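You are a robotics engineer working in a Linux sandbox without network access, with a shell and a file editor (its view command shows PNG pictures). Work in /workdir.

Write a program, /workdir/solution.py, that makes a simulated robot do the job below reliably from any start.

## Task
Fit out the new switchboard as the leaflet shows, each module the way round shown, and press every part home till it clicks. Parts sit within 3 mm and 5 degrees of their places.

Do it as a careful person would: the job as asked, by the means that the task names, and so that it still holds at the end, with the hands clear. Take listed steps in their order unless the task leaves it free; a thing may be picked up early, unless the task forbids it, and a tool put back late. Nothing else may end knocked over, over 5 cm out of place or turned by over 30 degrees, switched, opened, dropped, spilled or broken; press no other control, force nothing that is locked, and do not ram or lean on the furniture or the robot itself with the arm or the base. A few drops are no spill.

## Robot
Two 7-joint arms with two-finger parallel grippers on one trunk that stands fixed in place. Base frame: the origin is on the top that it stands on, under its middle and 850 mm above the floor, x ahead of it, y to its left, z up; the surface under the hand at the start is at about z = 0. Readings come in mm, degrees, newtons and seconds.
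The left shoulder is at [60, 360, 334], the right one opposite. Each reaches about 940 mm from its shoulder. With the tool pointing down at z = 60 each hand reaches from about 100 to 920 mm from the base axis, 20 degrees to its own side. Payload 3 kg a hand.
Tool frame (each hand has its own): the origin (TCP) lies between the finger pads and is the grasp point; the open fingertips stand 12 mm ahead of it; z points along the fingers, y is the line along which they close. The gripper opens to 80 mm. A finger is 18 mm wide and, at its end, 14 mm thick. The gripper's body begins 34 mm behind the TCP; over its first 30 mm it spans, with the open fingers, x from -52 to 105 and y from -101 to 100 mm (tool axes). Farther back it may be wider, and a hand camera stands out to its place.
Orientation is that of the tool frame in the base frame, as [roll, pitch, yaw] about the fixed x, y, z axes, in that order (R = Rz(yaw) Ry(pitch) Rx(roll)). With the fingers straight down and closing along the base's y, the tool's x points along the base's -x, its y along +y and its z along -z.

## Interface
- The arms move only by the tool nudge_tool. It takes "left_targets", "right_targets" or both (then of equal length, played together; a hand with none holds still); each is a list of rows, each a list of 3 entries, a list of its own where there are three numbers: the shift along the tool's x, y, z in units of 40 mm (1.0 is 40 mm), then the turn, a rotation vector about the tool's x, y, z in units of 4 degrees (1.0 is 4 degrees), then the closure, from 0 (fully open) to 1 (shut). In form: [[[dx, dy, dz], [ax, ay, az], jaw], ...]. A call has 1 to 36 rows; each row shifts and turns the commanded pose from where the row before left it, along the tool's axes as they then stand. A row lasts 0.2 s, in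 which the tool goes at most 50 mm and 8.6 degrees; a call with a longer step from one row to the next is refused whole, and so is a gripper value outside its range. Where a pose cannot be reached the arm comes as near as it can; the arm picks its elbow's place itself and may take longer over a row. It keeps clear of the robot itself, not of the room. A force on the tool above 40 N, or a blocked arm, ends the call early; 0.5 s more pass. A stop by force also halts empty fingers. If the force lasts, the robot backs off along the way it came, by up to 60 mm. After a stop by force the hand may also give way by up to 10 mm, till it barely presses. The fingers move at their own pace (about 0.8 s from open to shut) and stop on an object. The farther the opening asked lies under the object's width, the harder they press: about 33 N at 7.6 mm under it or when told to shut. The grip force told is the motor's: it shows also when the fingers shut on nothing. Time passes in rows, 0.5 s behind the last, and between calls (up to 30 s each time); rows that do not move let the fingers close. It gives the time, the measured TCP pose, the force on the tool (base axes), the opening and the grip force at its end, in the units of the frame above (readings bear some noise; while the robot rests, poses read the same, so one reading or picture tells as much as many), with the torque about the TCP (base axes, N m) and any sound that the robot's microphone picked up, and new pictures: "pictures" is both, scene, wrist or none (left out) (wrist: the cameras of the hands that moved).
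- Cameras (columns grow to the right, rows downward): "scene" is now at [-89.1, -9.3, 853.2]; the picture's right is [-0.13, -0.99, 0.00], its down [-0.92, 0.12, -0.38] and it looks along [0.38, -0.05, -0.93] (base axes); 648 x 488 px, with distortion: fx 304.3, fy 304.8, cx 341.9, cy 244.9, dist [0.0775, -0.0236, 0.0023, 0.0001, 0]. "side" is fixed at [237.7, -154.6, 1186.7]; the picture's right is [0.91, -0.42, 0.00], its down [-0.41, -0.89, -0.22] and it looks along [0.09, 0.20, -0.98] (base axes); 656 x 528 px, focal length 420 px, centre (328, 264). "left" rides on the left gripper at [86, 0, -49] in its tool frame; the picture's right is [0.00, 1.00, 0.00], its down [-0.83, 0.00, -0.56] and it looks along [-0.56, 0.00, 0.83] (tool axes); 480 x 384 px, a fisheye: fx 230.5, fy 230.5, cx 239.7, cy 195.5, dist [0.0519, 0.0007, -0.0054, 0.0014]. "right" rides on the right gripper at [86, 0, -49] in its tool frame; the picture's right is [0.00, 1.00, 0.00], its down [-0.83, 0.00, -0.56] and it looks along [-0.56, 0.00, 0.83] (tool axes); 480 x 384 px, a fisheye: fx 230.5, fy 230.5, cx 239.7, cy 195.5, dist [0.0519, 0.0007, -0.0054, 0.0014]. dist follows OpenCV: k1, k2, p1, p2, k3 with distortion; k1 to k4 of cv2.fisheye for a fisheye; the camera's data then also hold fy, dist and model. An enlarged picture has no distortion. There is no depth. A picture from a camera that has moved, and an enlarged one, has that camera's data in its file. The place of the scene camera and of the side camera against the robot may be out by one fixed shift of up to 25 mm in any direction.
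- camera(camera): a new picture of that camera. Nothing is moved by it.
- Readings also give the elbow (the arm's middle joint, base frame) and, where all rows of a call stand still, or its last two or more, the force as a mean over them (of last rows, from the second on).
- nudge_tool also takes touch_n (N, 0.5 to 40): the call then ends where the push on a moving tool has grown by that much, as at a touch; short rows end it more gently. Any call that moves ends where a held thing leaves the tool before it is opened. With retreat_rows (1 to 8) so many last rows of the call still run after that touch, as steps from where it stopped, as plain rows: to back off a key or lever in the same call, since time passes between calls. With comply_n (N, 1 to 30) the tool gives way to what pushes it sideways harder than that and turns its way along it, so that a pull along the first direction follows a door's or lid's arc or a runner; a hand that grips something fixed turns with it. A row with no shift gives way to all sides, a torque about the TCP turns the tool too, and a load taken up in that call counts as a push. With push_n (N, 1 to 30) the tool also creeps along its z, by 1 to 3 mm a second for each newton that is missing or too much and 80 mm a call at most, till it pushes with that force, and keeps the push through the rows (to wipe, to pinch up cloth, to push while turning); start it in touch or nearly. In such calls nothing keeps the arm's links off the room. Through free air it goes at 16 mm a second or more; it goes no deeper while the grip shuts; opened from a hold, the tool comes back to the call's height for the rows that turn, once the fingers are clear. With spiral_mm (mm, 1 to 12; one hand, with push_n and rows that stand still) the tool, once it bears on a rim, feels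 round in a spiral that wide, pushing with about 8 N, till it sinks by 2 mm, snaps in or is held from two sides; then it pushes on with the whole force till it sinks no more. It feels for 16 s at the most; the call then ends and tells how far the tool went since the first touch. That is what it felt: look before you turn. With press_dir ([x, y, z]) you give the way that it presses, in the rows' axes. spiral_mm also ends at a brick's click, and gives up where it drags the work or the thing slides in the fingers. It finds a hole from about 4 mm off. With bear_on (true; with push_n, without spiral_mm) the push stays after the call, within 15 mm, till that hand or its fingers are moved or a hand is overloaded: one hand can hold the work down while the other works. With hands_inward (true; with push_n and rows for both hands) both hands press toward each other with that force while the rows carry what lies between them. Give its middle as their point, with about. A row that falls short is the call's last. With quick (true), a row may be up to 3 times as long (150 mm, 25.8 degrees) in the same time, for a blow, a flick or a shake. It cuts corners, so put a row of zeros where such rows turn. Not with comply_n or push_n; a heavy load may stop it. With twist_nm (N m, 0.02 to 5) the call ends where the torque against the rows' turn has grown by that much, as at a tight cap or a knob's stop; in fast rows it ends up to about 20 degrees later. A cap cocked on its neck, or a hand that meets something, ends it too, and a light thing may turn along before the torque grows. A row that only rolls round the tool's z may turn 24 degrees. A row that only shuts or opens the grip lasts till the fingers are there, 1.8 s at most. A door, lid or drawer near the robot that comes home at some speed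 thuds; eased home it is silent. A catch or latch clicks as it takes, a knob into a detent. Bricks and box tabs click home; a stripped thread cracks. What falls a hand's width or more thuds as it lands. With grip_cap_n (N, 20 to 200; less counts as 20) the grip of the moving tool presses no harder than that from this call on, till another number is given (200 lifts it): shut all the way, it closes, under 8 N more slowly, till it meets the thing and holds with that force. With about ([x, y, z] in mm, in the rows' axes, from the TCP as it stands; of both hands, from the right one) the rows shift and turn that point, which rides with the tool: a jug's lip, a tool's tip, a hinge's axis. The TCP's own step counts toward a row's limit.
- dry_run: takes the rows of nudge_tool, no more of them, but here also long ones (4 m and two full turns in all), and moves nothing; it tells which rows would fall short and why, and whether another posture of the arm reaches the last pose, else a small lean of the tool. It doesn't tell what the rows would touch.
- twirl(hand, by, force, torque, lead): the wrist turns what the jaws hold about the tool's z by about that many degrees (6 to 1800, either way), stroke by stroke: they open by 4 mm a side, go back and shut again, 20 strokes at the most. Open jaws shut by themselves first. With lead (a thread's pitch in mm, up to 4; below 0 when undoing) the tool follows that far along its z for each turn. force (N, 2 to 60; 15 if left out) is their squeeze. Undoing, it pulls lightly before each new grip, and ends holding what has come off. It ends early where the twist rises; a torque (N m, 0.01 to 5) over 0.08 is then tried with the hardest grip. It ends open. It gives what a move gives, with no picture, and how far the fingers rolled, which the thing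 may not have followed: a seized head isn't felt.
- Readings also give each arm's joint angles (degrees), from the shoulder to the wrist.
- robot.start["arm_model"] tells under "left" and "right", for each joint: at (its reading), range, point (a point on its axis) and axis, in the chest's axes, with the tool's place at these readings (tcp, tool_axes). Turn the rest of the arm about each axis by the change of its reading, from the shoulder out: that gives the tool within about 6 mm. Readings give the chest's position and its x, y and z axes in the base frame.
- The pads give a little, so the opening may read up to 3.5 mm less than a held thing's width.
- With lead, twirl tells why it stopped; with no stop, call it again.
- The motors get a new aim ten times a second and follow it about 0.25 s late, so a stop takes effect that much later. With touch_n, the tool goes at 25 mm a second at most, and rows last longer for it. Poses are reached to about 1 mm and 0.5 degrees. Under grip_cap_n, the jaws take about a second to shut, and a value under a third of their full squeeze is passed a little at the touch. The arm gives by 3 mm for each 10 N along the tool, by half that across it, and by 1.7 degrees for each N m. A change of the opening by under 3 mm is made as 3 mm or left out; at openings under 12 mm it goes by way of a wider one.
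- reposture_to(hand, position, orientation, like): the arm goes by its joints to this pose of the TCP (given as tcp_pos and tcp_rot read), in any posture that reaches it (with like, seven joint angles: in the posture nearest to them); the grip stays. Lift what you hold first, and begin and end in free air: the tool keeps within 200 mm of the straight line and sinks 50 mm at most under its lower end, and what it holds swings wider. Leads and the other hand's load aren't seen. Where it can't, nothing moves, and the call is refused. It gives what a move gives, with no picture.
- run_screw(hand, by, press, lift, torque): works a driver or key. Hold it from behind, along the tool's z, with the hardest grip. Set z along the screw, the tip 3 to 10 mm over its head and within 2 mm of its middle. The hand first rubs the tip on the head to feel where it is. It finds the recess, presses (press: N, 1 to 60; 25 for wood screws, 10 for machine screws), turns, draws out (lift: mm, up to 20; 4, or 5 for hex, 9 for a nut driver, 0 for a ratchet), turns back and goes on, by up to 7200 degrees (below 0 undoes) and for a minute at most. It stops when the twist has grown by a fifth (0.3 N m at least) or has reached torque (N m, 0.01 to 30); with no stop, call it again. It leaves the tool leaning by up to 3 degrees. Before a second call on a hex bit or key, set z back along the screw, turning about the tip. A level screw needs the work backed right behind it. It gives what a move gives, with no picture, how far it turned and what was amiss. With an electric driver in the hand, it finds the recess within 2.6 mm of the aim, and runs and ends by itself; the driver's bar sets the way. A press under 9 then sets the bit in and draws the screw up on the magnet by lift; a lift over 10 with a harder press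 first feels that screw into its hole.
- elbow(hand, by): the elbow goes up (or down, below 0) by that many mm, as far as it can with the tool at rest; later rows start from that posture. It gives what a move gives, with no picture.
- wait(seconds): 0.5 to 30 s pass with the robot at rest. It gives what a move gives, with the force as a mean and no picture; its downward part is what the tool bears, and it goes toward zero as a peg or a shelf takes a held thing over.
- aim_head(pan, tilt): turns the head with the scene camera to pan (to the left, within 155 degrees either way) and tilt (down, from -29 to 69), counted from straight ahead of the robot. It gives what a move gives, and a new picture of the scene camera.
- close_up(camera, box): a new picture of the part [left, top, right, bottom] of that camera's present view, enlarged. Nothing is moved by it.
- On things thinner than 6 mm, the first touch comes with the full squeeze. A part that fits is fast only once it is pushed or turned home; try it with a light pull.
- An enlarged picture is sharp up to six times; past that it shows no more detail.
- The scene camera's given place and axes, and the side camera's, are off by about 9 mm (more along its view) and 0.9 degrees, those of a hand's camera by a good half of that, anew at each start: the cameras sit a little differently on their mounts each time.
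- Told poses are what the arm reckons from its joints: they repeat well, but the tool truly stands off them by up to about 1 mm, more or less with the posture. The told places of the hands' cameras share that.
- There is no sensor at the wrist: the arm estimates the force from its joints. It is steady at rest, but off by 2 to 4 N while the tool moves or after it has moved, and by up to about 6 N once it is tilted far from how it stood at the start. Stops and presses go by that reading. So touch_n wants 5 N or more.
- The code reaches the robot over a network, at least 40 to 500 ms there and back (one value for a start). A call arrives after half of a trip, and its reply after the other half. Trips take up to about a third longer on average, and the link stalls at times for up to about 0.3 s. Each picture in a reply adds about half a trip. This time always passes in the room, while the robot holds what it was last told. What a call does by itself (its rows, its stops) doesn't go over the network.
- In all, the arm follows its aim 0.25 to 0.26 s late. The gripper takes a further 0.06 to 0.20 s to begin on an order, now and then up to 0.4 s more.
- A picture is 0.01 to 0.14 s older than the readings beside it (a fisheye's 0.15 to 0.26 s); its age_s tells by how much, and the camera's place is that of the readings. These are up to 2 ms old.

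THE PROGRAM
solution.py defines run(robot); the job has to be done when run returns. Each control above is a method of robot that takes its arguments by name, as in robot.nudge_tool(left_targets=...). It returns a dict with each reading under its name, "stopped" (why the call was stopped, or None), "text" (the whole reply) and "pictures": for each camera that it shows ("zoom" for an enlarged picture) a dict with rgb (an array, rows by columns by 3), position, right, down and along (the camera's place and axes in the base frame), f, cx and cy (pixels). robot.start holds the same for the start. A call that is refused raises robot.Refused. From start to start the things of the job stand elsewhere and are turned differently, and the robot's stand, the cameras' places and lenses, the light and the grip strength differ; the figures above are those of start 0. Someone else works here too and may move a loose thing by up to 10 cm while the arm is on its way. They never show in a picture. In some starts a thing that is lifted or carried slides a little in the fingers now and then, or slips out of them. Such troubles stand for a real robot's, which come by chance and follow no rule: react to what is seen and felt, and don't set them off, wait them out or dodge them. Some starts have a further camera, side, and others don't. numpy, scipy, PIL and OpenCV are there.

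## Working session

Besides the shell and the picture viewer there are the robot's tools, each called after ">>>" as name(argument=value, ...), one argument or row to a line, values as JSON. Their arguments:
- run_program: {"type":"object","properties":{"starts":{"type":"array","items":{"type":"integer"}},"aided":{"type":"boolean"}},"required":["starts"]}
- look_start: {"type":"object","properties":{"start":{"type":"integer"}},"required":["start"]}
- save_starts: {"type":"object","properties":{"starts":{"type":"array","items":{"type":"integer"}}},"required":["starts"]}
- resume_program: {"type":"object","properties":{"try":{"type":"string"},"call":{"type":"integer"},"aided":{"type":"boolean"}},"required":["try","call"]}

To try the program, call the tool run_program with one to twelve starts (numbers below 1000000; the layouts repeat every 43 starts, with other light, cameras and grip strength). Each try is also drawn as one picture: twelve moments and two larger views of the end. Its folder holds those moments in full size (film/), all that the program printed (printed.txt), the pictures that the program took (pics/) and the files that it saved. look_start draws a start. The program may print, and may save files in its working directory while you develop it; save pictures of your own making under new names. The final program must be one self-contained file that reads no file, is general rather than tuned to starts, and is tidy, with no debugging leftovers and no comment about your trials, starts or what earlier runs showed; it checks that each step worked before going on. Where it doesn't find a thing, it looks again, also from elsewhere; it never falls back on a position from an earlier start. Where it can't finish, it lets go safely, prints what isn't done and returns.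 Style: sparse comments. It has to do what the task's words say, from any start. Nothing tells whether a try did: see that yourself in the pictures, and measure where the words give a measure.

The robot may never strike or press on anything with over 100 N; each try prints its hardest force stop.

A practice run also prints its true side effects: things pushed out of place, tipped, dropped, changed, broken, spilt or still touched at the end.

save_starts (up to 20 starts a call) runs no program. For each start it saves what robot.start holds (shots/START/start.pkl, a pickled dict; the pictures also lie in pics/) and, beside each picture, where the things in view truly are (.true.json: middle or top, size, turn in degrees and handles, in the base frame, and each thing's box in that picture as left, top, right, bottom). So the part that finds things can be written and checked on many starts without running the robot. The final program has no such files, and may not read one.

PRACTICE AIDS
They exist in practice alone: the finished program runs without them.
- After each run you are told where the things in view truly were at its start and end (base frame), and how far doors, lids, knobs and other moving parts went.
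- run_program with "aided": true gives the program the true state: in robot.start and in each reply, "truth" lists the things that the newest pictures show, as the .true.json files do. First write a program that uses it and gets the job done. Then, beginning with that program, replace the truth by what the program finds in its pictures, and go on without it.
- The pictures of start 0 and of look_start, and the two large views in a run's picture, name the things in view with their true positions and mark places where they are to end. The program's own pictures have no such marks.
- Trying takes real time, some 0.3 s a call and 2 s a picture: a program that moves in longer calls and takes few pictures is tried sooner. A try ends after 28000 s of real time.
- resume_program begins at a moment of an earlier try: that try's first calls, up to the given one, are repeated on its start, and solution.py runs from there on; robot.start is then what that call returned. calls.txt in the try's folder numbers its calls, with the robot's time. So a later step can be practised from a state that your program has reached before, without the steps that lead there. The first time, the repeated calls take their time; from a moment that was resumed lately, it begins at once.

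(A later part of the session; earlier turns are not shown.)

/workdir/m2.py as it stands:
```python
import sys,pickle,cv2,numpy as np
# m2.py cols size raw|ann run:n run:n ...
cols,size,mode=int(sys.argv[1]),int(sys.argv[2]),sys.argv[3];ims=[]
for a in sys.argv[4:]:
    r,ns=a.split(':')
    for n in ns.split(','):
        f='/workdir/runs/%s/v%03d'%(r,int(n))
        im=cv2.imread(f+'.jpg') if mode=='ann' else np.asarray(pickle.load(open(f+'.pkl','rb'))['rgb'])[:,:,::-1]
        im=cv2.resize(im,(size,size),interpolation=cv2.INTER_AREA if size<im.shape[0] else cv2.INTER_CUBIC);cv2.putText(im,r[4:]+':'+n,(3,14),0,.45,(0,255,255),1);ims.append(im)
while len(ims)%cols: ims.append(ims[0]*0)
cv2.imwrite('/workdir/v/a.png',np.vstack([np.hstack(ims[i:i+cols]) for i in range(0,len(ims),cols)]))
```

```bash
cd /workdir && for s in 10 17 18 20; do echo "## $s"; awk '/===== green cap/,0' runs/033_start$s/log.txt | grep -E "close|held|^case|reached|spiral|inspect|PRINT" | cut -c1-120; done; echo '## 17 rocker'; awk '/===== black rocker t [1-9]/,/===== blank/' runs/033_start17/log.txt | grep -E "close|held|case|reached|spiral|inspect|PRINT|lower|grip" | cut -c1-140 | head -24; python3 m2.py 3 440 raw 033_start1:23,24,25,26,27,28
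```

```text
## 10
[v047] close green cap [372.71 405.63   4.  ] -90.6 sup 0.70 ev 31 cost 128 hold -90
[v048] held [-0.11 -0.04  0.28 -0.12 -0.07  0.04] 0.76 0.76
case [ 0.43 -0.56 -0.16] 0.67
  reached 1.3 of -1
[v049] inspect [-0.21 -0.32  1.21 -0.31 -0.1  -0.22] 0.74
case [-0.04 -0.23  0.11] 0.72
[v050] close orange cap [371.41 245.79   4.  ] 89.3 sup 0.74 ev 34 cost 172 hold -90
[v051] held [ 0.59  0.04 -0.42 -0.04 -0.26 -0.24] 0.74 0.75
case [ 0.07  1.21 -0.  ] 0.65
  reached 7.2 of -1
  spiral 1.7 [-2.02 -1.56  1.72]
[v052] inspect [ 0.53  2.65  1.5  -0.37 -0.15 -0.25] 0.78
case [-0.04  3.    0.58] 0.7
PRINT install: the case is not where it was
[v054] inspect [-0.25  0.69  1.14 -0.16  0.01 -0.46] 0.76
case [-0.43  1.15  0.04] 0.71
PRINT Every part has clicked home.
## 17
[v056] close green cap [379.05 394.99   4.  ] -89.7 sup 0.65 ev 26 cost 130 hold -90
[v057] held [ 2.26  0.13 -2.52  0.   -0.08 -0.07] 0.65 0.66
case [-0.39  0.4   0.01] 0.7
[v058] held [ 2.14  0.03 -2.32  0.02 -0.1  -0.1 ] 0.6 0.65
case [-0.21  0.29  0.13] 0.69
  reached 10.8 of -1
   ! 629 [295. -16.  64.] w 13.4 [] stopped in row 1 (left hand): it sank and bears again, or is held from two sides; th
  spiral 3.6 [1.17 1.94 3.63]
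[v059] inspect [ 0.01 -0.23  1.12 -0.22 -0.15 -0.2 ] 0.66
case [-0.01 -0.18 -0.09] 0.68
[v060] close orange cap [379.11 235.17   4.  ] -89.9 sup 0.70 ev 31 cost 124 hold -90
[v061] held [ 0.36  0.25  0.11 -0.    0.21  0.01] 0.69 0.7
case [ 0.05 -0.21 -0.04] 0.58
  reached 1.5 of -1
[v062] inspect [-0.3  -0.06  1.4  -0.21 -0.14 -0.08] 0.73
case [-0.01 -0.03  0.1 ] 0.65
PRINT Every part has clicked home.
## 18
[v054] close green cap [382.85 403.9    4.  ] -90.7 sup 0.72 ev 33 cost 121 hold -90
[v055] held [ 0.23  0.01  0.41  0.11 -0.04 -0.16] 0.79 0.79
case [-0.24  0.91 -0.04] 0.72
  reached 1.3 of -1
[v056] inspect [-0.46 -0.95  2.05 -0.33  0.09 -0.54] 0.77
case [-0.09  0.3   0.28] 0.69
[v057] close orange cap [378.95 244.16   4.  ] 88.9 sup 0.72 ev 34 cost 99 hold -90
[v058] held [ 0.67  0.06 -0.79  0.08  0.02  0.16] 0.74 0.77
case [-0.26 -0.7  -0.33] 0.67
  reached 7.8 of -1
   ! 688 [247. -34.  62.] w 13.3 ['heard: snap'] stopped in row 1 (left hand): it sank and bears again, or is held from 
  spiral 0.6 [0.51 0.19 0.59]
[v059] inspect [ 0.36 -0.17  0.2  -0.16  0.04  0.33] 0.79
case [ 0.43 -0.08  0.22] 0.71
PRINT Every part has clicked home.
## 20
[v053] close green cap [363.78 391.43   4.  ] -87.5 sup 0.64 ev 27 cost 113 hold -90
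[v054] held [-2.57  0.14  2.43 -0.1   0.36 -0.19] 0.66 0.7
case [-0.53  0.47 -0.02] 0.63
[v055] held [-0.35  0.32  0.29 -0.13  0.34 -0.14] 0.7 0.67
case [-0.08 -0.55 -0.05] 0.62
  reached 1.0 of -1
[v056] inspect [-0.29 -0.63  1.2  -0.4  -0.15 -0.09] 0.66
case [-0.13 -0.03  0.05] 0.62
[v057] close orange cap [369.83 232.14   4.  ] 92.8 sup 0.68 ev 28 cost 105 hold -90
[v058] held [ 1.17  0.5  -0.59 -0.01 -0.01 -0.2 ] 0.67 0.61
case [ 0.6   0.02 -0.2 ] 0.56
  reached 9.5 of -1
   ! 637 [285. -21.  64.] w 13.3 [] stopped in row 1 (left hand): it sank and bears again, or is held from two sides; th
  spiral 2.3 [ 0.49 -0.85  2.29]
[v059] inspect [ 0.16  0.08  1.24 -0.44 -0.16  0.2 ] 0.71
case [-0.05  0.15  0.2 ] 0.6
PRINT Every part has clicked home.
## 17 rocker
[v011] close black rocker [238.8  414.64   4.  ] -90.0 sup 0.82 ev 39 cost 319 hold 90
  lower end [0.4  0.36 0.1 ] [-1.7 -1.5  2.8]
  gripped 21.2 29.5
[v012] held [-0.09  0.28 -0.2   0.2   9.   -0.08] 0.77 0.76
case [-0.68 -0.54 -0.16] 0.61
  lower end [0.42 0.1  0.44] [-2.4 -0.5  3.2]
  reached 17.9 of 17.5
[v013] inspect [-0.23 -0.25 17.96 -0.79 -0.15  0.02] 0.57
case [0.45 0.29 0.05] 0.64
  lower end [ 0.26  0.85 17.  ] [-1.3 -1.3  5.1]
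[v014] close blue bell push [239.26 214.74   4.  ] -90.0 sup 0.77 ev 37 cost 88 hold -90
  lower end [-0.06 -0.14  0.6 ] [-2.4 -2.8  3.2]
  gripped 21.1 28.9
[v015] held [ 0.74  0.21 -0.13 -0.11  0.18 -0.02] 0.77 0.78
case [-2.31  2.43 -1.  ] 0.51
PRINT install: the case is not where it was
[v016] find case [(array([239.78, -12.18,   1.72]), 143, 0.35), (array([240.76, -16.87,  -3.53]), -37, 0.09), (array([267.88, -40.52, -15.91
[v017] held [ 0.53  0.21 -0.03 -0.11  0.08 -0.02] 0.74 0.76
case [-1.24  0.12 -0.93] 0.52
  lower end [0.93 0.33 0.39] [-2.  -1.1  4.4]
  reached 16.4 of 16.0
[v018] inspect [ 0.11 -1.73 17.49 -0.45 -0.38  0.06] 0.81
case [-0.77 -0.07 -0.16] 0.56
  lower end [-0.21 -0.14 10.5 ] [-1.6 -3.8  2.6]
```

View /workdir/v/a.png

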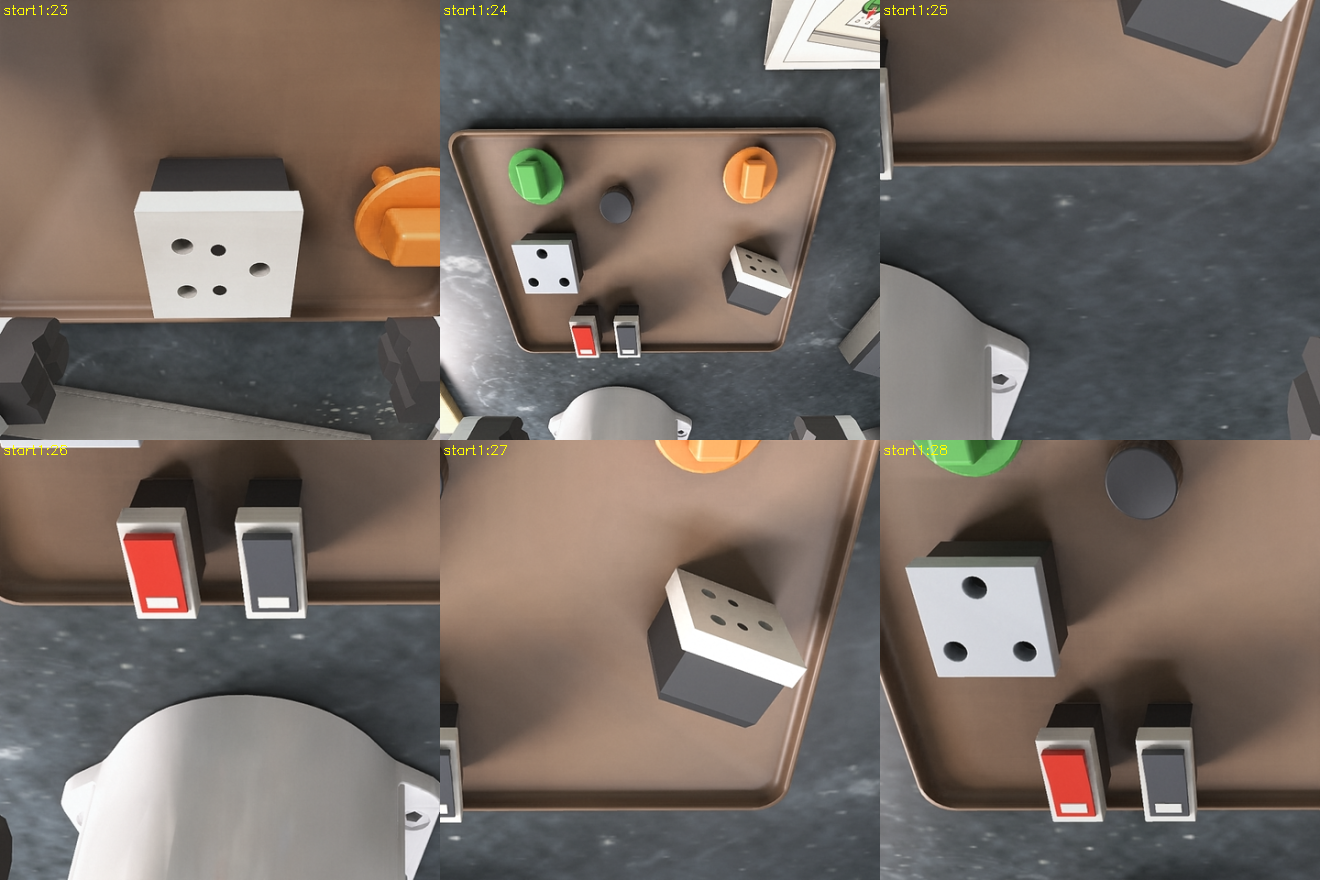

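```bash
cd /workdir && wc -l src/*.py dbg.py && cat src/a_head.py src/b_shapes.py
```

```text
   71 src/a_head.py
  143 src/b_shapes.py
  240 src/c_vision.py
  340 src/d_motion.py
  494 src/e_job.py
  321 src/e_job_old.py
   69 dbg.py
 1678 total
"""Fit out the modular switchboard: modules, cover plate, fan knob, safety caps.

Lengths are in mm, angles in degrees, poses are 4 x 4 matrices in the base frame.
"""
from dataclasses import dataclass

import cv2
import numpy as np
from scipy.optimize import least_squares
from scipy.spatial.distance import cdist
from scipy.spatial.transform import Rotation


# ---------------------------------------------------------------- poses

def turn(axes, angles):
    return Rotation.from_euler(axes, angles, degrees=True).as_matrix()


def pose(position=(0, 0, 0), rotation=np.eye(3)):
    matrix = np.eye(4)
    matrix[:3, :3], matrix[:3, 3] = rotation, position
    return matrix


def flat(x, y, z, yaw=0.0):
    return pose((x, y, z), turn('z', yaw))


def pointing_down(position, yaw, lean=0.0):
    """A tool pose with the camera's side toward yaw; lean raises that side."""
    return pose(position, turn('ZXY', [yaw, 180, lean]))


def shifted(matrix, by):
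    return pose(matrix[:3, 3] + by, matrix[:3, :3])


def twisted(matrix, twist):
    """The pose shifted and turned along its own axes."""
    return matrix @ pose(twist[:3], Rotation.from_rotvec(twist[3:], degrees=True).as_matrix())


def twist_between(first, second):
    step = np.linalg.inv(first) @ second
    return np.r_[step[:3, 3], Rotation.from_matrix(step[:3, :3]).as_rotvec(degrees=True)]


def apply(matrix, points):
    return np.asarray(points, float) @ matrix[:3, :3].T + matrix[:3, 3]


def yaw_of(matrix):
    return np.degrees(np.arctan2(matrix[1, 0], matrix[0, 0]))


def lean_of(tool):
    return np.degrees(np.arcsin(tool[2, 0]))


def wrap(angle, period=360):
    return (angle + period / 2) % period - period / 2


def norm(vectors):
    return np.linalg.norm(vectors, axis=-1)


def apart(first, second):
    return norm(first[:2, 3] - second[:2, 3])


# ---------------------------------------------------------------- the parts, each in its own frame

def path(*corners, piece=5):
    """A polyline cut into short pieces."""
    pieces = []
    for start, end in zip(corners, corners[1:]):
        points = np.linspace(start, end, int(np.ceil(norm(np.subtract(end, start)) / piece)) + 1)
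        pieces += zip(points, points[1:])
    return pieces


def rectangle(width, length, z, x=0, y=0, piece=5):
    corners = [(x + a * width / 2, y + b * length / 2, z) for a, b in ((1, 1), (-1, 1), (-1, -1), (1, -1), (1, 1))]
    return path(*corners, piece=piece)


def circle(diameter, z, x=0, y=0):
    angles = np.linspace(0, 2 * np.pi, max(8, int(diameter * 0.8)), endpoint=False)
    out = np.c_[np.cos(angles), np.sin(angles), 0 * angles] * diameter / 2
    along = np.c_[-out[:, 1], out[:, 0], 0 * angles] * angles[1] * 0.4
    return list(zip(out + (x, y, z) - along, out + (x, y, z) + along))


def uprights(width, length, low, high):
    return [piece for a in (-1, 1) for b in (-1, 1)
            for piece in path((a * width / 2, b * length / 2, low), (a * width / 2, b * length / 2, high))]


def block(width, length, low, high, x=0, y=0):
    return (x - width / 2, y - length / 2, low), (x + width / 2, y + length / 2, high)


def drum(diameter, low, high):
    return [block(diameter * np.cos(a), diameter * np.sin(a), low, high) for a in np.radians([15, 35, 55, 75])]


class Shape:
    """Edges to be seen, solid blocks and spots of known colour; the origin is under the middle of the foot."""

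    def __init__(self, edges, blocks, spots, lookalikes=(0,)):
        self.edges = np.array(edges, float)
        self.blocks = np.array(blocks, float)
        self.solids = self.blocks + [[0.15], [-0.15]]
        self.spots = np.array([place for place, _ in spots], float)
        self.colours = np.array([colour for _, colour in spots], float)
        self.lookalikes = lookalikes
        self.radius = norm(self.edges).max()
        self.top = self.blocks[:, 1, 2].max()


WHITE, GREY, BLACK, HOLE = (210, 208, 206), (178, 183, 196), (70, 71, 76), (52, 51, 51)
BLUE, RED, GREEN, ORANGE = (96, 138, 195), (198, 58, 45), (90, 166, 82), (222, 133, 58)
SLATE, YELLOW, CREAM = (93, 92, 96), (205, 175, 63), (180, 168, 145)
FACE, QUARTERS = 33, (0, 90, 180, 270)


def module(width, colour, edges=(), blocks=(), spots=(), lookalikes=QUARTERS):
    body = width - 2.4, 39.8
    edges = [*rectangle(width, 44, FACE), *rectangle(width, 44, 24), *uprights(width, 44, 24, FACE),
             *rectangle(*body, 3), *uprights(*body, 3, 23), *edges]
    rim = [((x * (width / 2 - 4), y * 19.7, FACE), colour) for x in (-1, 1) for y in (-1, 1)]
    return Shape(edges, [block(width, 44, 24, FACE), block(*body, 1.5, 24), *blocks], [*rim, *spots], lookalikes)


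def rocker(colour):
    def sloped(points):
        return np.add(points, np.array(points)[..., 1:2] * [0, 0, 0.077] + [0, 0, 35.55])

    edges = [*sloped(rectangle(16.8, 35.3, 0) + rectangle(11, 5.5, 0.2, y=-12.7)), *rectangle(16.8, 35.3, FACE)]
    spots = [*((sloped((x, y, 0.2)), colour) for x in (-3, 3) for y in (0, 12.7)),
             *((sloped((x, -12.7, 0.2)), WHITE) for x in (-2, 2))]
    return module(21.7, WHITE, edges, [block(16.8, 35.3, FACE, 34.2), block(16.8, 5, FACE, 36.5, y=15.1)], spots, (0, 180))


def holed(colour, holes, edges=(), blocks=()):
    """A wide module with round marks; what the marks' quarter turns would cover is plain."""
    centres = np.array([(x, y, FACE) for _, x, y in holes])
    plain = [point for angle in QUARTERS[1:] for point in centres @ turn('z', angle) if norm(centres - point).min() > 6.5]
    spots = [*((point, HOLE) for point, (size, _, _) in zip(centres, holes) if size > 2.5),
             *((point, colour) for point in plain)]
    rims = [piece for size, x, y in holes for piece in circle(size, FACE, x, y)]
    return module(44.2, colour, [*rims, *edges], blocks, spots)


def cap(colour):
    edges = [*circle(39.9, 9), *circle(39.9, 11), *circle(38.1, 12.3), *rectangle(13.5, 22.6, 26.2, piece=4),
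             *rectangle(13.6, 23.9, 12.3, piece=4), *uprights(14, 23.1, 13.3, 25.2)]
    spots = [*(((0, y, 26.2), colour) for y in (-7, 0, 7)), *(((x, 0, 12.3), colour) for x in (-14, 14))]
    return Shape(edges, [*drum(39.9, 9, 11), *drum(38.1, 11, 12.3), block(13.5, 22.6, 12.3, 26.2)], spots)


def case():
    edges = rectangle(222, 152, 36, piece=10) + path((-10.4, 56.8, 36), (10.4, 56.8, 36), (0, 71.2, 36), (-10.4, 56.8, 36))
    for y, walls in ((32, (-67.5, -45, -22.5, 0, 22.5, 67.5)), (-32, (-67.5, -22.5, 0, 22.5, 67.5))):
        for left, right in zip(walls, walls[1:]):
            edges += rectangle(right - left - 2.2, 41, 36, (left + right) / 2, y, piece=7)
    spots = [*(((x, 61, 36), YELLOW) for x in (-2, 0, 2)),
             *(((x, y, 36), SLATE) for x, y in ((0, -61), (-30, 61), (30, 61), (0, 0)))]
    return Shape(edges, [block(222, 152, 0, 36)], spots, (0, 180))


def cover():
    edges = rectangle(222.1, 151.3, 7.45, piece=10) + rectangle(221.6, 151.9, 1.1, piece=10)
    edges += [piece for z in (0, 8) for y in (32.05, -32.05) for piece in rectangle(136.1, 46.2, z, y=y, piece=8)]
    blocks = [block(221.6, 17.9, 0, 7.45), *(block(221.6, 20.5, 0, 7.45, y=side * 65.4) for side in (1, -1)),
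              *(block(42.8, 151.3, 0, 7.45, x=side * 89.45) for side in (1, -1)), block(140, 17.9, 0, 8),
              *(block(140, 2, 0, 8, y=side * 56.15) for side in (1, -1)),
              *(block(2, 114, 0, 8, x=side * 69.05) for side in (1, -1))]
    return Shape(edges, blocks, [((x, y, 8), CREAM) for x in (-85, -40, 40, 85) for y in (-65, 0, 65)])


SHAPES = {
    'case': case(),
    'cover plate': cover(),
    'black rocker': rocker(BLACK),
    'blue bell push': rocker(BLUE),
    'red lamp rocker': rocker(RED),
    'blank module': module(21.7, WHITE, spots=[((0, y, FACE), WHITE) for y in (-12, -6, 0, 6, 12)], lookalikes=(0,)),
    'fan regulator': holed(WHITE, [(1.5 + 0.68 * i, *turn('z', -60 * i)[:2, 1] * 17.3) for i in range(5)],
                           circle(4, 42.4), drum(6, FACE, 42.3)),
    'white outlet': holed(WHITE, [(5.9, 0, 11.3), (5.9, -9.5, -10.7), (5.9, 9.5, -10.7), (4.2, -8.4, -0.9), (4.2, 8.4, -0.9)]),
    'grey outlet': holed(GREY, [(8.3, 0, 14.4), (8.3, -12.7, -11.1), (8.3, 12.7, -11.1)]),
    'knob': Shape(circle(23.5, 16) + circle(25.8, 0.2), drum(23.5, 0, 16),
                  [((x, y, 16), BLACK) for x in (-5, 5) for y in (-5, 5)]),
    'green cap': cap(GREEN),
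    'orange cap': cap(ORANGE),
}

SMALL_PARTS = [kind for kind in SHAPES if kind not in ('case', 'cover plate')]
COUNTER, TRAY_FLOOR, COVER_REST, CASE_TOP = 0, 4, 16, 36


def joined(parts, lookalikes=(0,)):
    """Parts at places that differ by quarter turns, as one shape."""
    parts = [(SHAPES[kind], place) for kind, place in parts]
    return Shape(np.vstack([apply(place, shape.edges) for shape, place in parts]),
                 np.vstack([np.sort(apply(place, shape.blocks), axis=1) for shape, place in parts]),
                 [spot for shape, place in parts for spot in zip(apply(place, shape.spots), shape.colours)], lookalikes)


def assembly(parts):
    return joined([('case', np.eye(4)), *parts], (0, 180))
```

```bash
cd /workdir && cat src/c_vision.py
```

```text
# ---------------------------------------------------------------- vision

FAIR = 0.33


class View:
    """An enlarged (pinhole) picture of a hand camera, with what is known to block its sight."""

    def __init__(self, picture, told, mount, blockers):
        self.told, self.camera = told, twisted(told, mount)
        self.focal, self.middle = picture['f'], np.array([picture['cx'], picture['cy']])
        self.image = cv2.GaussianBlur(np.asarray(picture['rgb'], np.float32), (0, 0), 0.8)
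        self.size = np.array(self.image.shape[1::-1])
        self.blockers, self.maps = blockers, {}

    def project(self, points, camera=None):
        local = apply(np.linalg.inv(self.camera if camera is None else camera), points)
        return local[..., :2] / np.maximum(local[..., 2:], 1) * self.focal + self.middle

    def on_level(self, pixels, z):
        rays = np.c_[(pixels - self.middle) / self.focal, np.ones(len(pixels))] @ self.camera[:3, :3].T
        return self.camera[:3, 3] + rays * (z - self.camera[2, 3]) / np.minimum(rays[:, 2:], -0.2)

    def sample(self, pixels):
        return cv2.remap(self.image, pixels.astype(np.float32), None, cv2.INTER_LINEAR,
                         borderMode=cv2.BORDER_REPLICATE)

    def shows(self, points, blockers=()):
        pixels = self.project(points)
        shown = ((pixels > 3) & (pixels < self.size - 4)).all(-1)
        for place, boxes in [*self.blockers, *blockers]:
            back = np.linalg.inv(place)
            start = apply(back, points)[:, None]
            way = apply(back, self.camera[:3, 3]) - start + 1e-9
            low, high = (boxes[:, 0] - start) / way, (boxes[:, 1] - start) / way
            enters, leaves = np.minimum(low, high).max(-1), np.maximum(low, high).min(-1)
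            shown &= ~(np.maximum(enters, 0) < np.minimum(leaves, 1)).any(1)
        return shown

    def edge_maps(self, z, corner, size, cell):
        """Seen from straight above at a level: how clearly an edge runs in each of eight directions."""
        key = z, *corner, *size, cell
        if key not in self.maps:
            fine = int(np.ceil(cell / 0.9))
            x, y = np.meshgrid(*(corner[i] + np.arange(size[i] * fine) * cell / fine for i in (0, 1)))
            pixels = self.project(np.dstack([x, y, np.full_like(x, z)]))
            above = cv2.GaussianBlur(self.sample(pixels), (0, 0), 0.8)
            inside = ((pixels > 2) & (pixels < self.size - 3)).all(-1)
            dx, dy = (cv2.Sobel(above, cv2.CV_32F, *order) / 4 for order in ((1, 0), (0, 1)))
            floor = 4 + 0.06 * above.mean(-1)
            maps = []
            for angle in np.arange(8) * np.pi / 8:
                across, along = (norm(dx * np.float32(np.cos(a)) + dy * np.float32(np.sin(a)))
                                 for a in (angle + np.pi / 2, angle))
                clear = np.maximum(across - 2 * along, 0)
                clear = np.where(inside, clear / (clear + floor), np.float32(0.2))
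                maps.append(cv2.dilate(clear, np.ones((fine + 1 | 1,) * 2))[::fine, ::fine].copy())
            self.maps[key] = maps
        return self.maps[key]


class Contour:
    """The picture's edges that run beside each visible piece of a shape's outline."""

    def __init__(self, view, shape, place, reach, blockers=()):
        blockers = [(place, shape.solids), *blockers]
        ends = apply(place, shape.edges)
        pixels = view.project(ends)
        along = pixels[:, 1] - pixels[:, 0]
        self.shown = (view.shows(ends[:, 0], blockers) & view.shows(ends[:, 1], blockers)
                      & (norm(along) > 1.5))
        self.view, self.count = view, int(self.shown.sum())
        if not self.count:
            return
        pixels, along = pixels[self.shown], along[self.shown]
        self.points = shape.edges[self.shown].mean(1)
        self.normals = along[:, ::-1] * [1, -1] / norm(along)[:, None]
        self.pixels = view.project(apply(place, self.points))
        self.scale = view.focal / apply(np.linalg.inv(view.camera) @ place, self.points)[:, 2]
        span = int(reach * self.scale.max()) + 4
        steps = np.arange(-span, span + 1)
        line = self.pixels[:, None] + steps[:, None] * self.normals[:, None]
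        profile = np.mean([view.sample(line + t * along[:, None]) for t in np.linspace(-0.4, 0.4, 7)], 0)
        slope = norm(profile[:, 2:] - profile[:, :-2])
        before, here, after = slope[:, :-2], slope[:, 1:-1], slope[:, 2:]
        peak = (here >= before) & (here > after)
        floor = 2.5 + 0.04 * profile[:, 2:-2].mean(-1)
        self.offsets = steps[2:-2] + peak * 0.5 * (before - after) / np.minimum(before - 2 * here + after, -1e-6)
        self.weights = peak * here ** 2 / (here ** 2 + floor ** 2)

    def moves(self, place, camera=None):
        """How far, in pixels, each piece lies from where the picture was read."""
        return ((self.view.project(apply(place, self.points), camera) - self.pixels) * self.normals).sum(-1)

    def nearest(self, moves, width):
        """Offset and weight of the edge that suits each piece best."""
        spread = np.maximum(width * self.scale, 0.7)[:, None]
        weights = self.weights * np.exp(-0.5 * ((self.offsets - moves[:, None]) / spread) ** 2)
        best = np.arange(self.count), weights.argmax(1)
        return self.offsets[best], weights[best]

    def slopes(self, place):
        return np.array([self.moves(twisted(place, 0.01 * axis)) for axis in np.eye(6)]).T / 0.01

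    def best_twist(self, place, spans, step):
        """Tries a grid of twists within the spans."""
        slopes = self.slopes(place)
        effect = np.percentile(np.abs(slopes) / self.scale[:, None], 90, axis=0)
        counts = np.floor(np.asarray(spans) * effect / step + 0.5).astype(int)
        twists = np.stack(np.meshgrid(*[np.linspace(-s, s, 2 * n + 1) if n else [0]
                                        for s, n in zip(spans, counts)]), -1).reshape(-1, 6)
        width = self.offsets.shape[1]
        spread = np.maximum(0.7 * step * self.scale, 1)[:, None, None]
        lags = np.arange(width)[:, None] - np.arange(width)
        table = (self.weights[:, None] * np.exp(-0.5 * (lags / spread) ** 2)).max(-1)
        index = np.clip(np.rint(twists @ slopes.T).astype(int) + width // 2, 0, width - 1)
        scores = table[np.arange(self.count), index].mean(1)
        scores -= 0.01 * norm(twists / np.maximum(spans, 1e-6))
        return twists[scores.argmax()]


def fit(view, shape, place, spans, slack, blockers=()):
    """Lays a shape's edges on the picture's: searched within spans, then settled with slack to each axis.

    Gives the pose and, for each visible piece of edge, how well the picture bears it out (0 to 1).
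    """
    reach = max(spans[:3]) * 1.3 + np.radians(max(spans[3:])) * shape.radius + 1
    contour = Contour(view, shape, place, reach, blockers)
    if contour.count < 8:
        return place, np.zeros(1)
    step = max(0.5, max(spans[:3]) / 8, 1 / contour.scale.mean())
    place = twisted(place, contour.best_twist(place, spans, step))
    stiffness = 1 / np.maximum(slack, 1e-4) ** 2
    total = np.zeros(6)
    for width in (step, 0.5, 0.3):
        contour = Contour(view, shape, place, 3 * width, blockers)
        if contour.count < 8:
            return place, np.zeros(1)
        slopes, twist = contour.slopes(place), np.zeros(6)
        for _ in range(6):
            offsets, weights = contour.nearest(slopes @ twist, width)
            weighed = slopes.T * weights / np.maximum(0.5 * contour.scale, 1) ** 2
            twist = np.linalg.solve(weighed @ slopes + np.diag(stiffness), weighed @ offsets - stiffness * total)
        place, total = twisted(place, twist), total + twist
    return place, contour.nearest(contour.moves(place), 0.45)[1] ** 2


def fit_freely(view, shape, place, span, tilt=0):
    """Fits a thing at any distance near its place, and at a tilt of up to about so many degrees."""
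    ray, fits = place[:3, 3] - view.camera[:3, 3], []
    tilts = [[0, 3, 4, tilt, 0, 0], [3, 0, 4, 0, tilt, 0]] if tilt else []
    for farther in range(-21, 22, 7):
        fitted = shifted(place, farther * ray / norm(ray))
        for spans in [span, span, 0, 0, 0, 2], *tilts, [3, 3, 4, 0, 0, 1], [1, 1, 1, 0, 0, 0]:
            fitted, borne = fit(view, shape, fitted, spans, [99, 99, 9, 2 + tilt, 2 + tilt, 9])
        fits.append((fitted, borne))
    return max(fits, key=lambda fitted: fitted[1].mean())


def colour_misfit(view, shape, place):
    spots = apply(place, shape.spots)
    shown = view.shows(spots, [(place, shape.solids)])
    if shown.sum() < len(spots) / 2:
        return 9.0
    seen, wanted = np.log(view.sample(view.project(spots[shown])[None])[0] + 15), np.log(shape.colours[shown] + 15)
    lighter = (seen - wanted).mean(1)
    tint = norm(seen - wanted - lighter[:, None]) / (0.15 + 0.35 * norm(wanted - wanted.mean(1, keepdims=True)))
    shade = (lighter - np.clip(np.median(lighter), -0.35, 0.25)) / 0.45
    misfit = np.minimum(tint ** 2 + np.minimum(shade ** 2, 4), 9)
    return max(misfit[(wanted == colour).all(1)].mean() for colour in wanted)


def likely_places(view, shape, base, window, count):
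    """The best matches of a shape's upper edges, at any yaw, in a window (x, y, half width) of the counter."""
    edges = apply(base, shape.edges)
    middles, ways = edges.mean(1), edges[:, 1] - edges[:, 0]
    low, high = np.sort(apply(base, shape.blocks), axis=1).transpose(1, 0, 2)
    covered = ((middles[:, None] > low - 0.3) & (middles[:, None] < high + [0.3, 0.3, -1.5]))[..., :2].all(-1)
    upper = (np.abs(ways[:, 2]) < 0.3 * norm(ways)) & ~(covered & (middles[:, 2:] < high[:, 2] - 1.5)).any(1)
    middles, ways = middles[upper], ways[upper]
    cell, rim = (1.5, 27) if shape.radius < 70 else (3, 47)
    size = int(2 * window[2] / cell)
    corner = np.subtract(window[:2], window[2] + rim * cell)
    maps = [view.edge_maps(2 * round(z / 2), corner, (size + 2 * rim,) * 2, cell) for z in middles[:, 2]]
    yaws = np.linspace(0, 360, 48 if shape.radius < 70 else 144, endpoint=False)
    scores = np.zeros((len(yaws), size, size), np.float32)
    for score, yaw in zip(scores, yaws):
        shifts = np.rint(middles @ turn('z', yaw).T / cell).astype(int) + rim
        directions = np.rint((np.degrees(np.arctan2(ways[:, 1], ways[:, 0])) + yaw) / 22.5).astype(int) % 8
        for level, (x, y, _), direction in zip(maps, shifts, directions):
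            score += level[direction][y:y + size, x:x + size]
    best, places = scores.max(0) / len(middles), []
    while len(places) < count and best.max() > 0.3:
        y, x = np.unravel_index(best.argmax(), best.shape)
        places.append(flat(*corner + (np.array([x, y]) + rim) * cell, 0, yaws[scores[:, y, x].argmax()]) @ base)
        cv2.circle(best, (int(x), int(y)), 8, 0, -1)
    return places


@dataclass(eq=False)
class Sighting:
    kind: str
    place: np.ndarray
    support: float
    evidence: float


def weigh(view, kind, place, borne):
    misfit = colour_misfit(view, SHAPES[kind], place)
    return Sighting(kind, place, borne.mean() - 0.06 * misfit, (borne - 0.4).sum() - 4 * misfit)


def standing(view, kind, window):
    """Where a small part may stand upright, each in the likeliest of its lookalike turns."""
    shape = SHAPES[kind]
    swing = 0 if kind == 'knob' else np.degrees(5 / shape.radius)
    for level in TRAY_FLOOR, COUNTER:
        for place in likely_places(view, shape, flat(0, 0, level), window, 7 if window[2] > 60 else 4):
            fits = [fit(view, shape, place @ flat(0, 0, 0, angle), [2.5, 2.5, 0, 0, 0, swing], [9, 9, 0, 0, 0, swing])
                    for angle in shape.lookalikes]
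            yield max((weigh(view, kind, *fitted) for fitted in fits), key=lambda sighting: sighting.evidence)


def lying(view, kind, window):
    """Where the cover may lie, level or askew."""
    for place in likely_places(view, SHAPES[kind], flat(0, 0, COVER_REST), window, 2):
        yield weigh(view, kind, *fit_freely(view, SHAPES[kind], place, 4, 7))


def recognise(view, kinds, window):
    """The parts of these kinds that stand in a window of the counter."""
    sightings = [sighting for kind in kinds for sighting in (standing if kind in SMALL_PARTS else lying)(view, kind, window)]
    kept = []
    for sighting in sorted(sightings, key=lambda sighting: -sighting.evidence):
        gap = 20 if sighting.kind in SMALL_PARTS else 100
        if sighting.support > FAIR and all(apart(sighting.place, other.place) > gap for other in kept):
            kept.append(sighting)
    return kept
```

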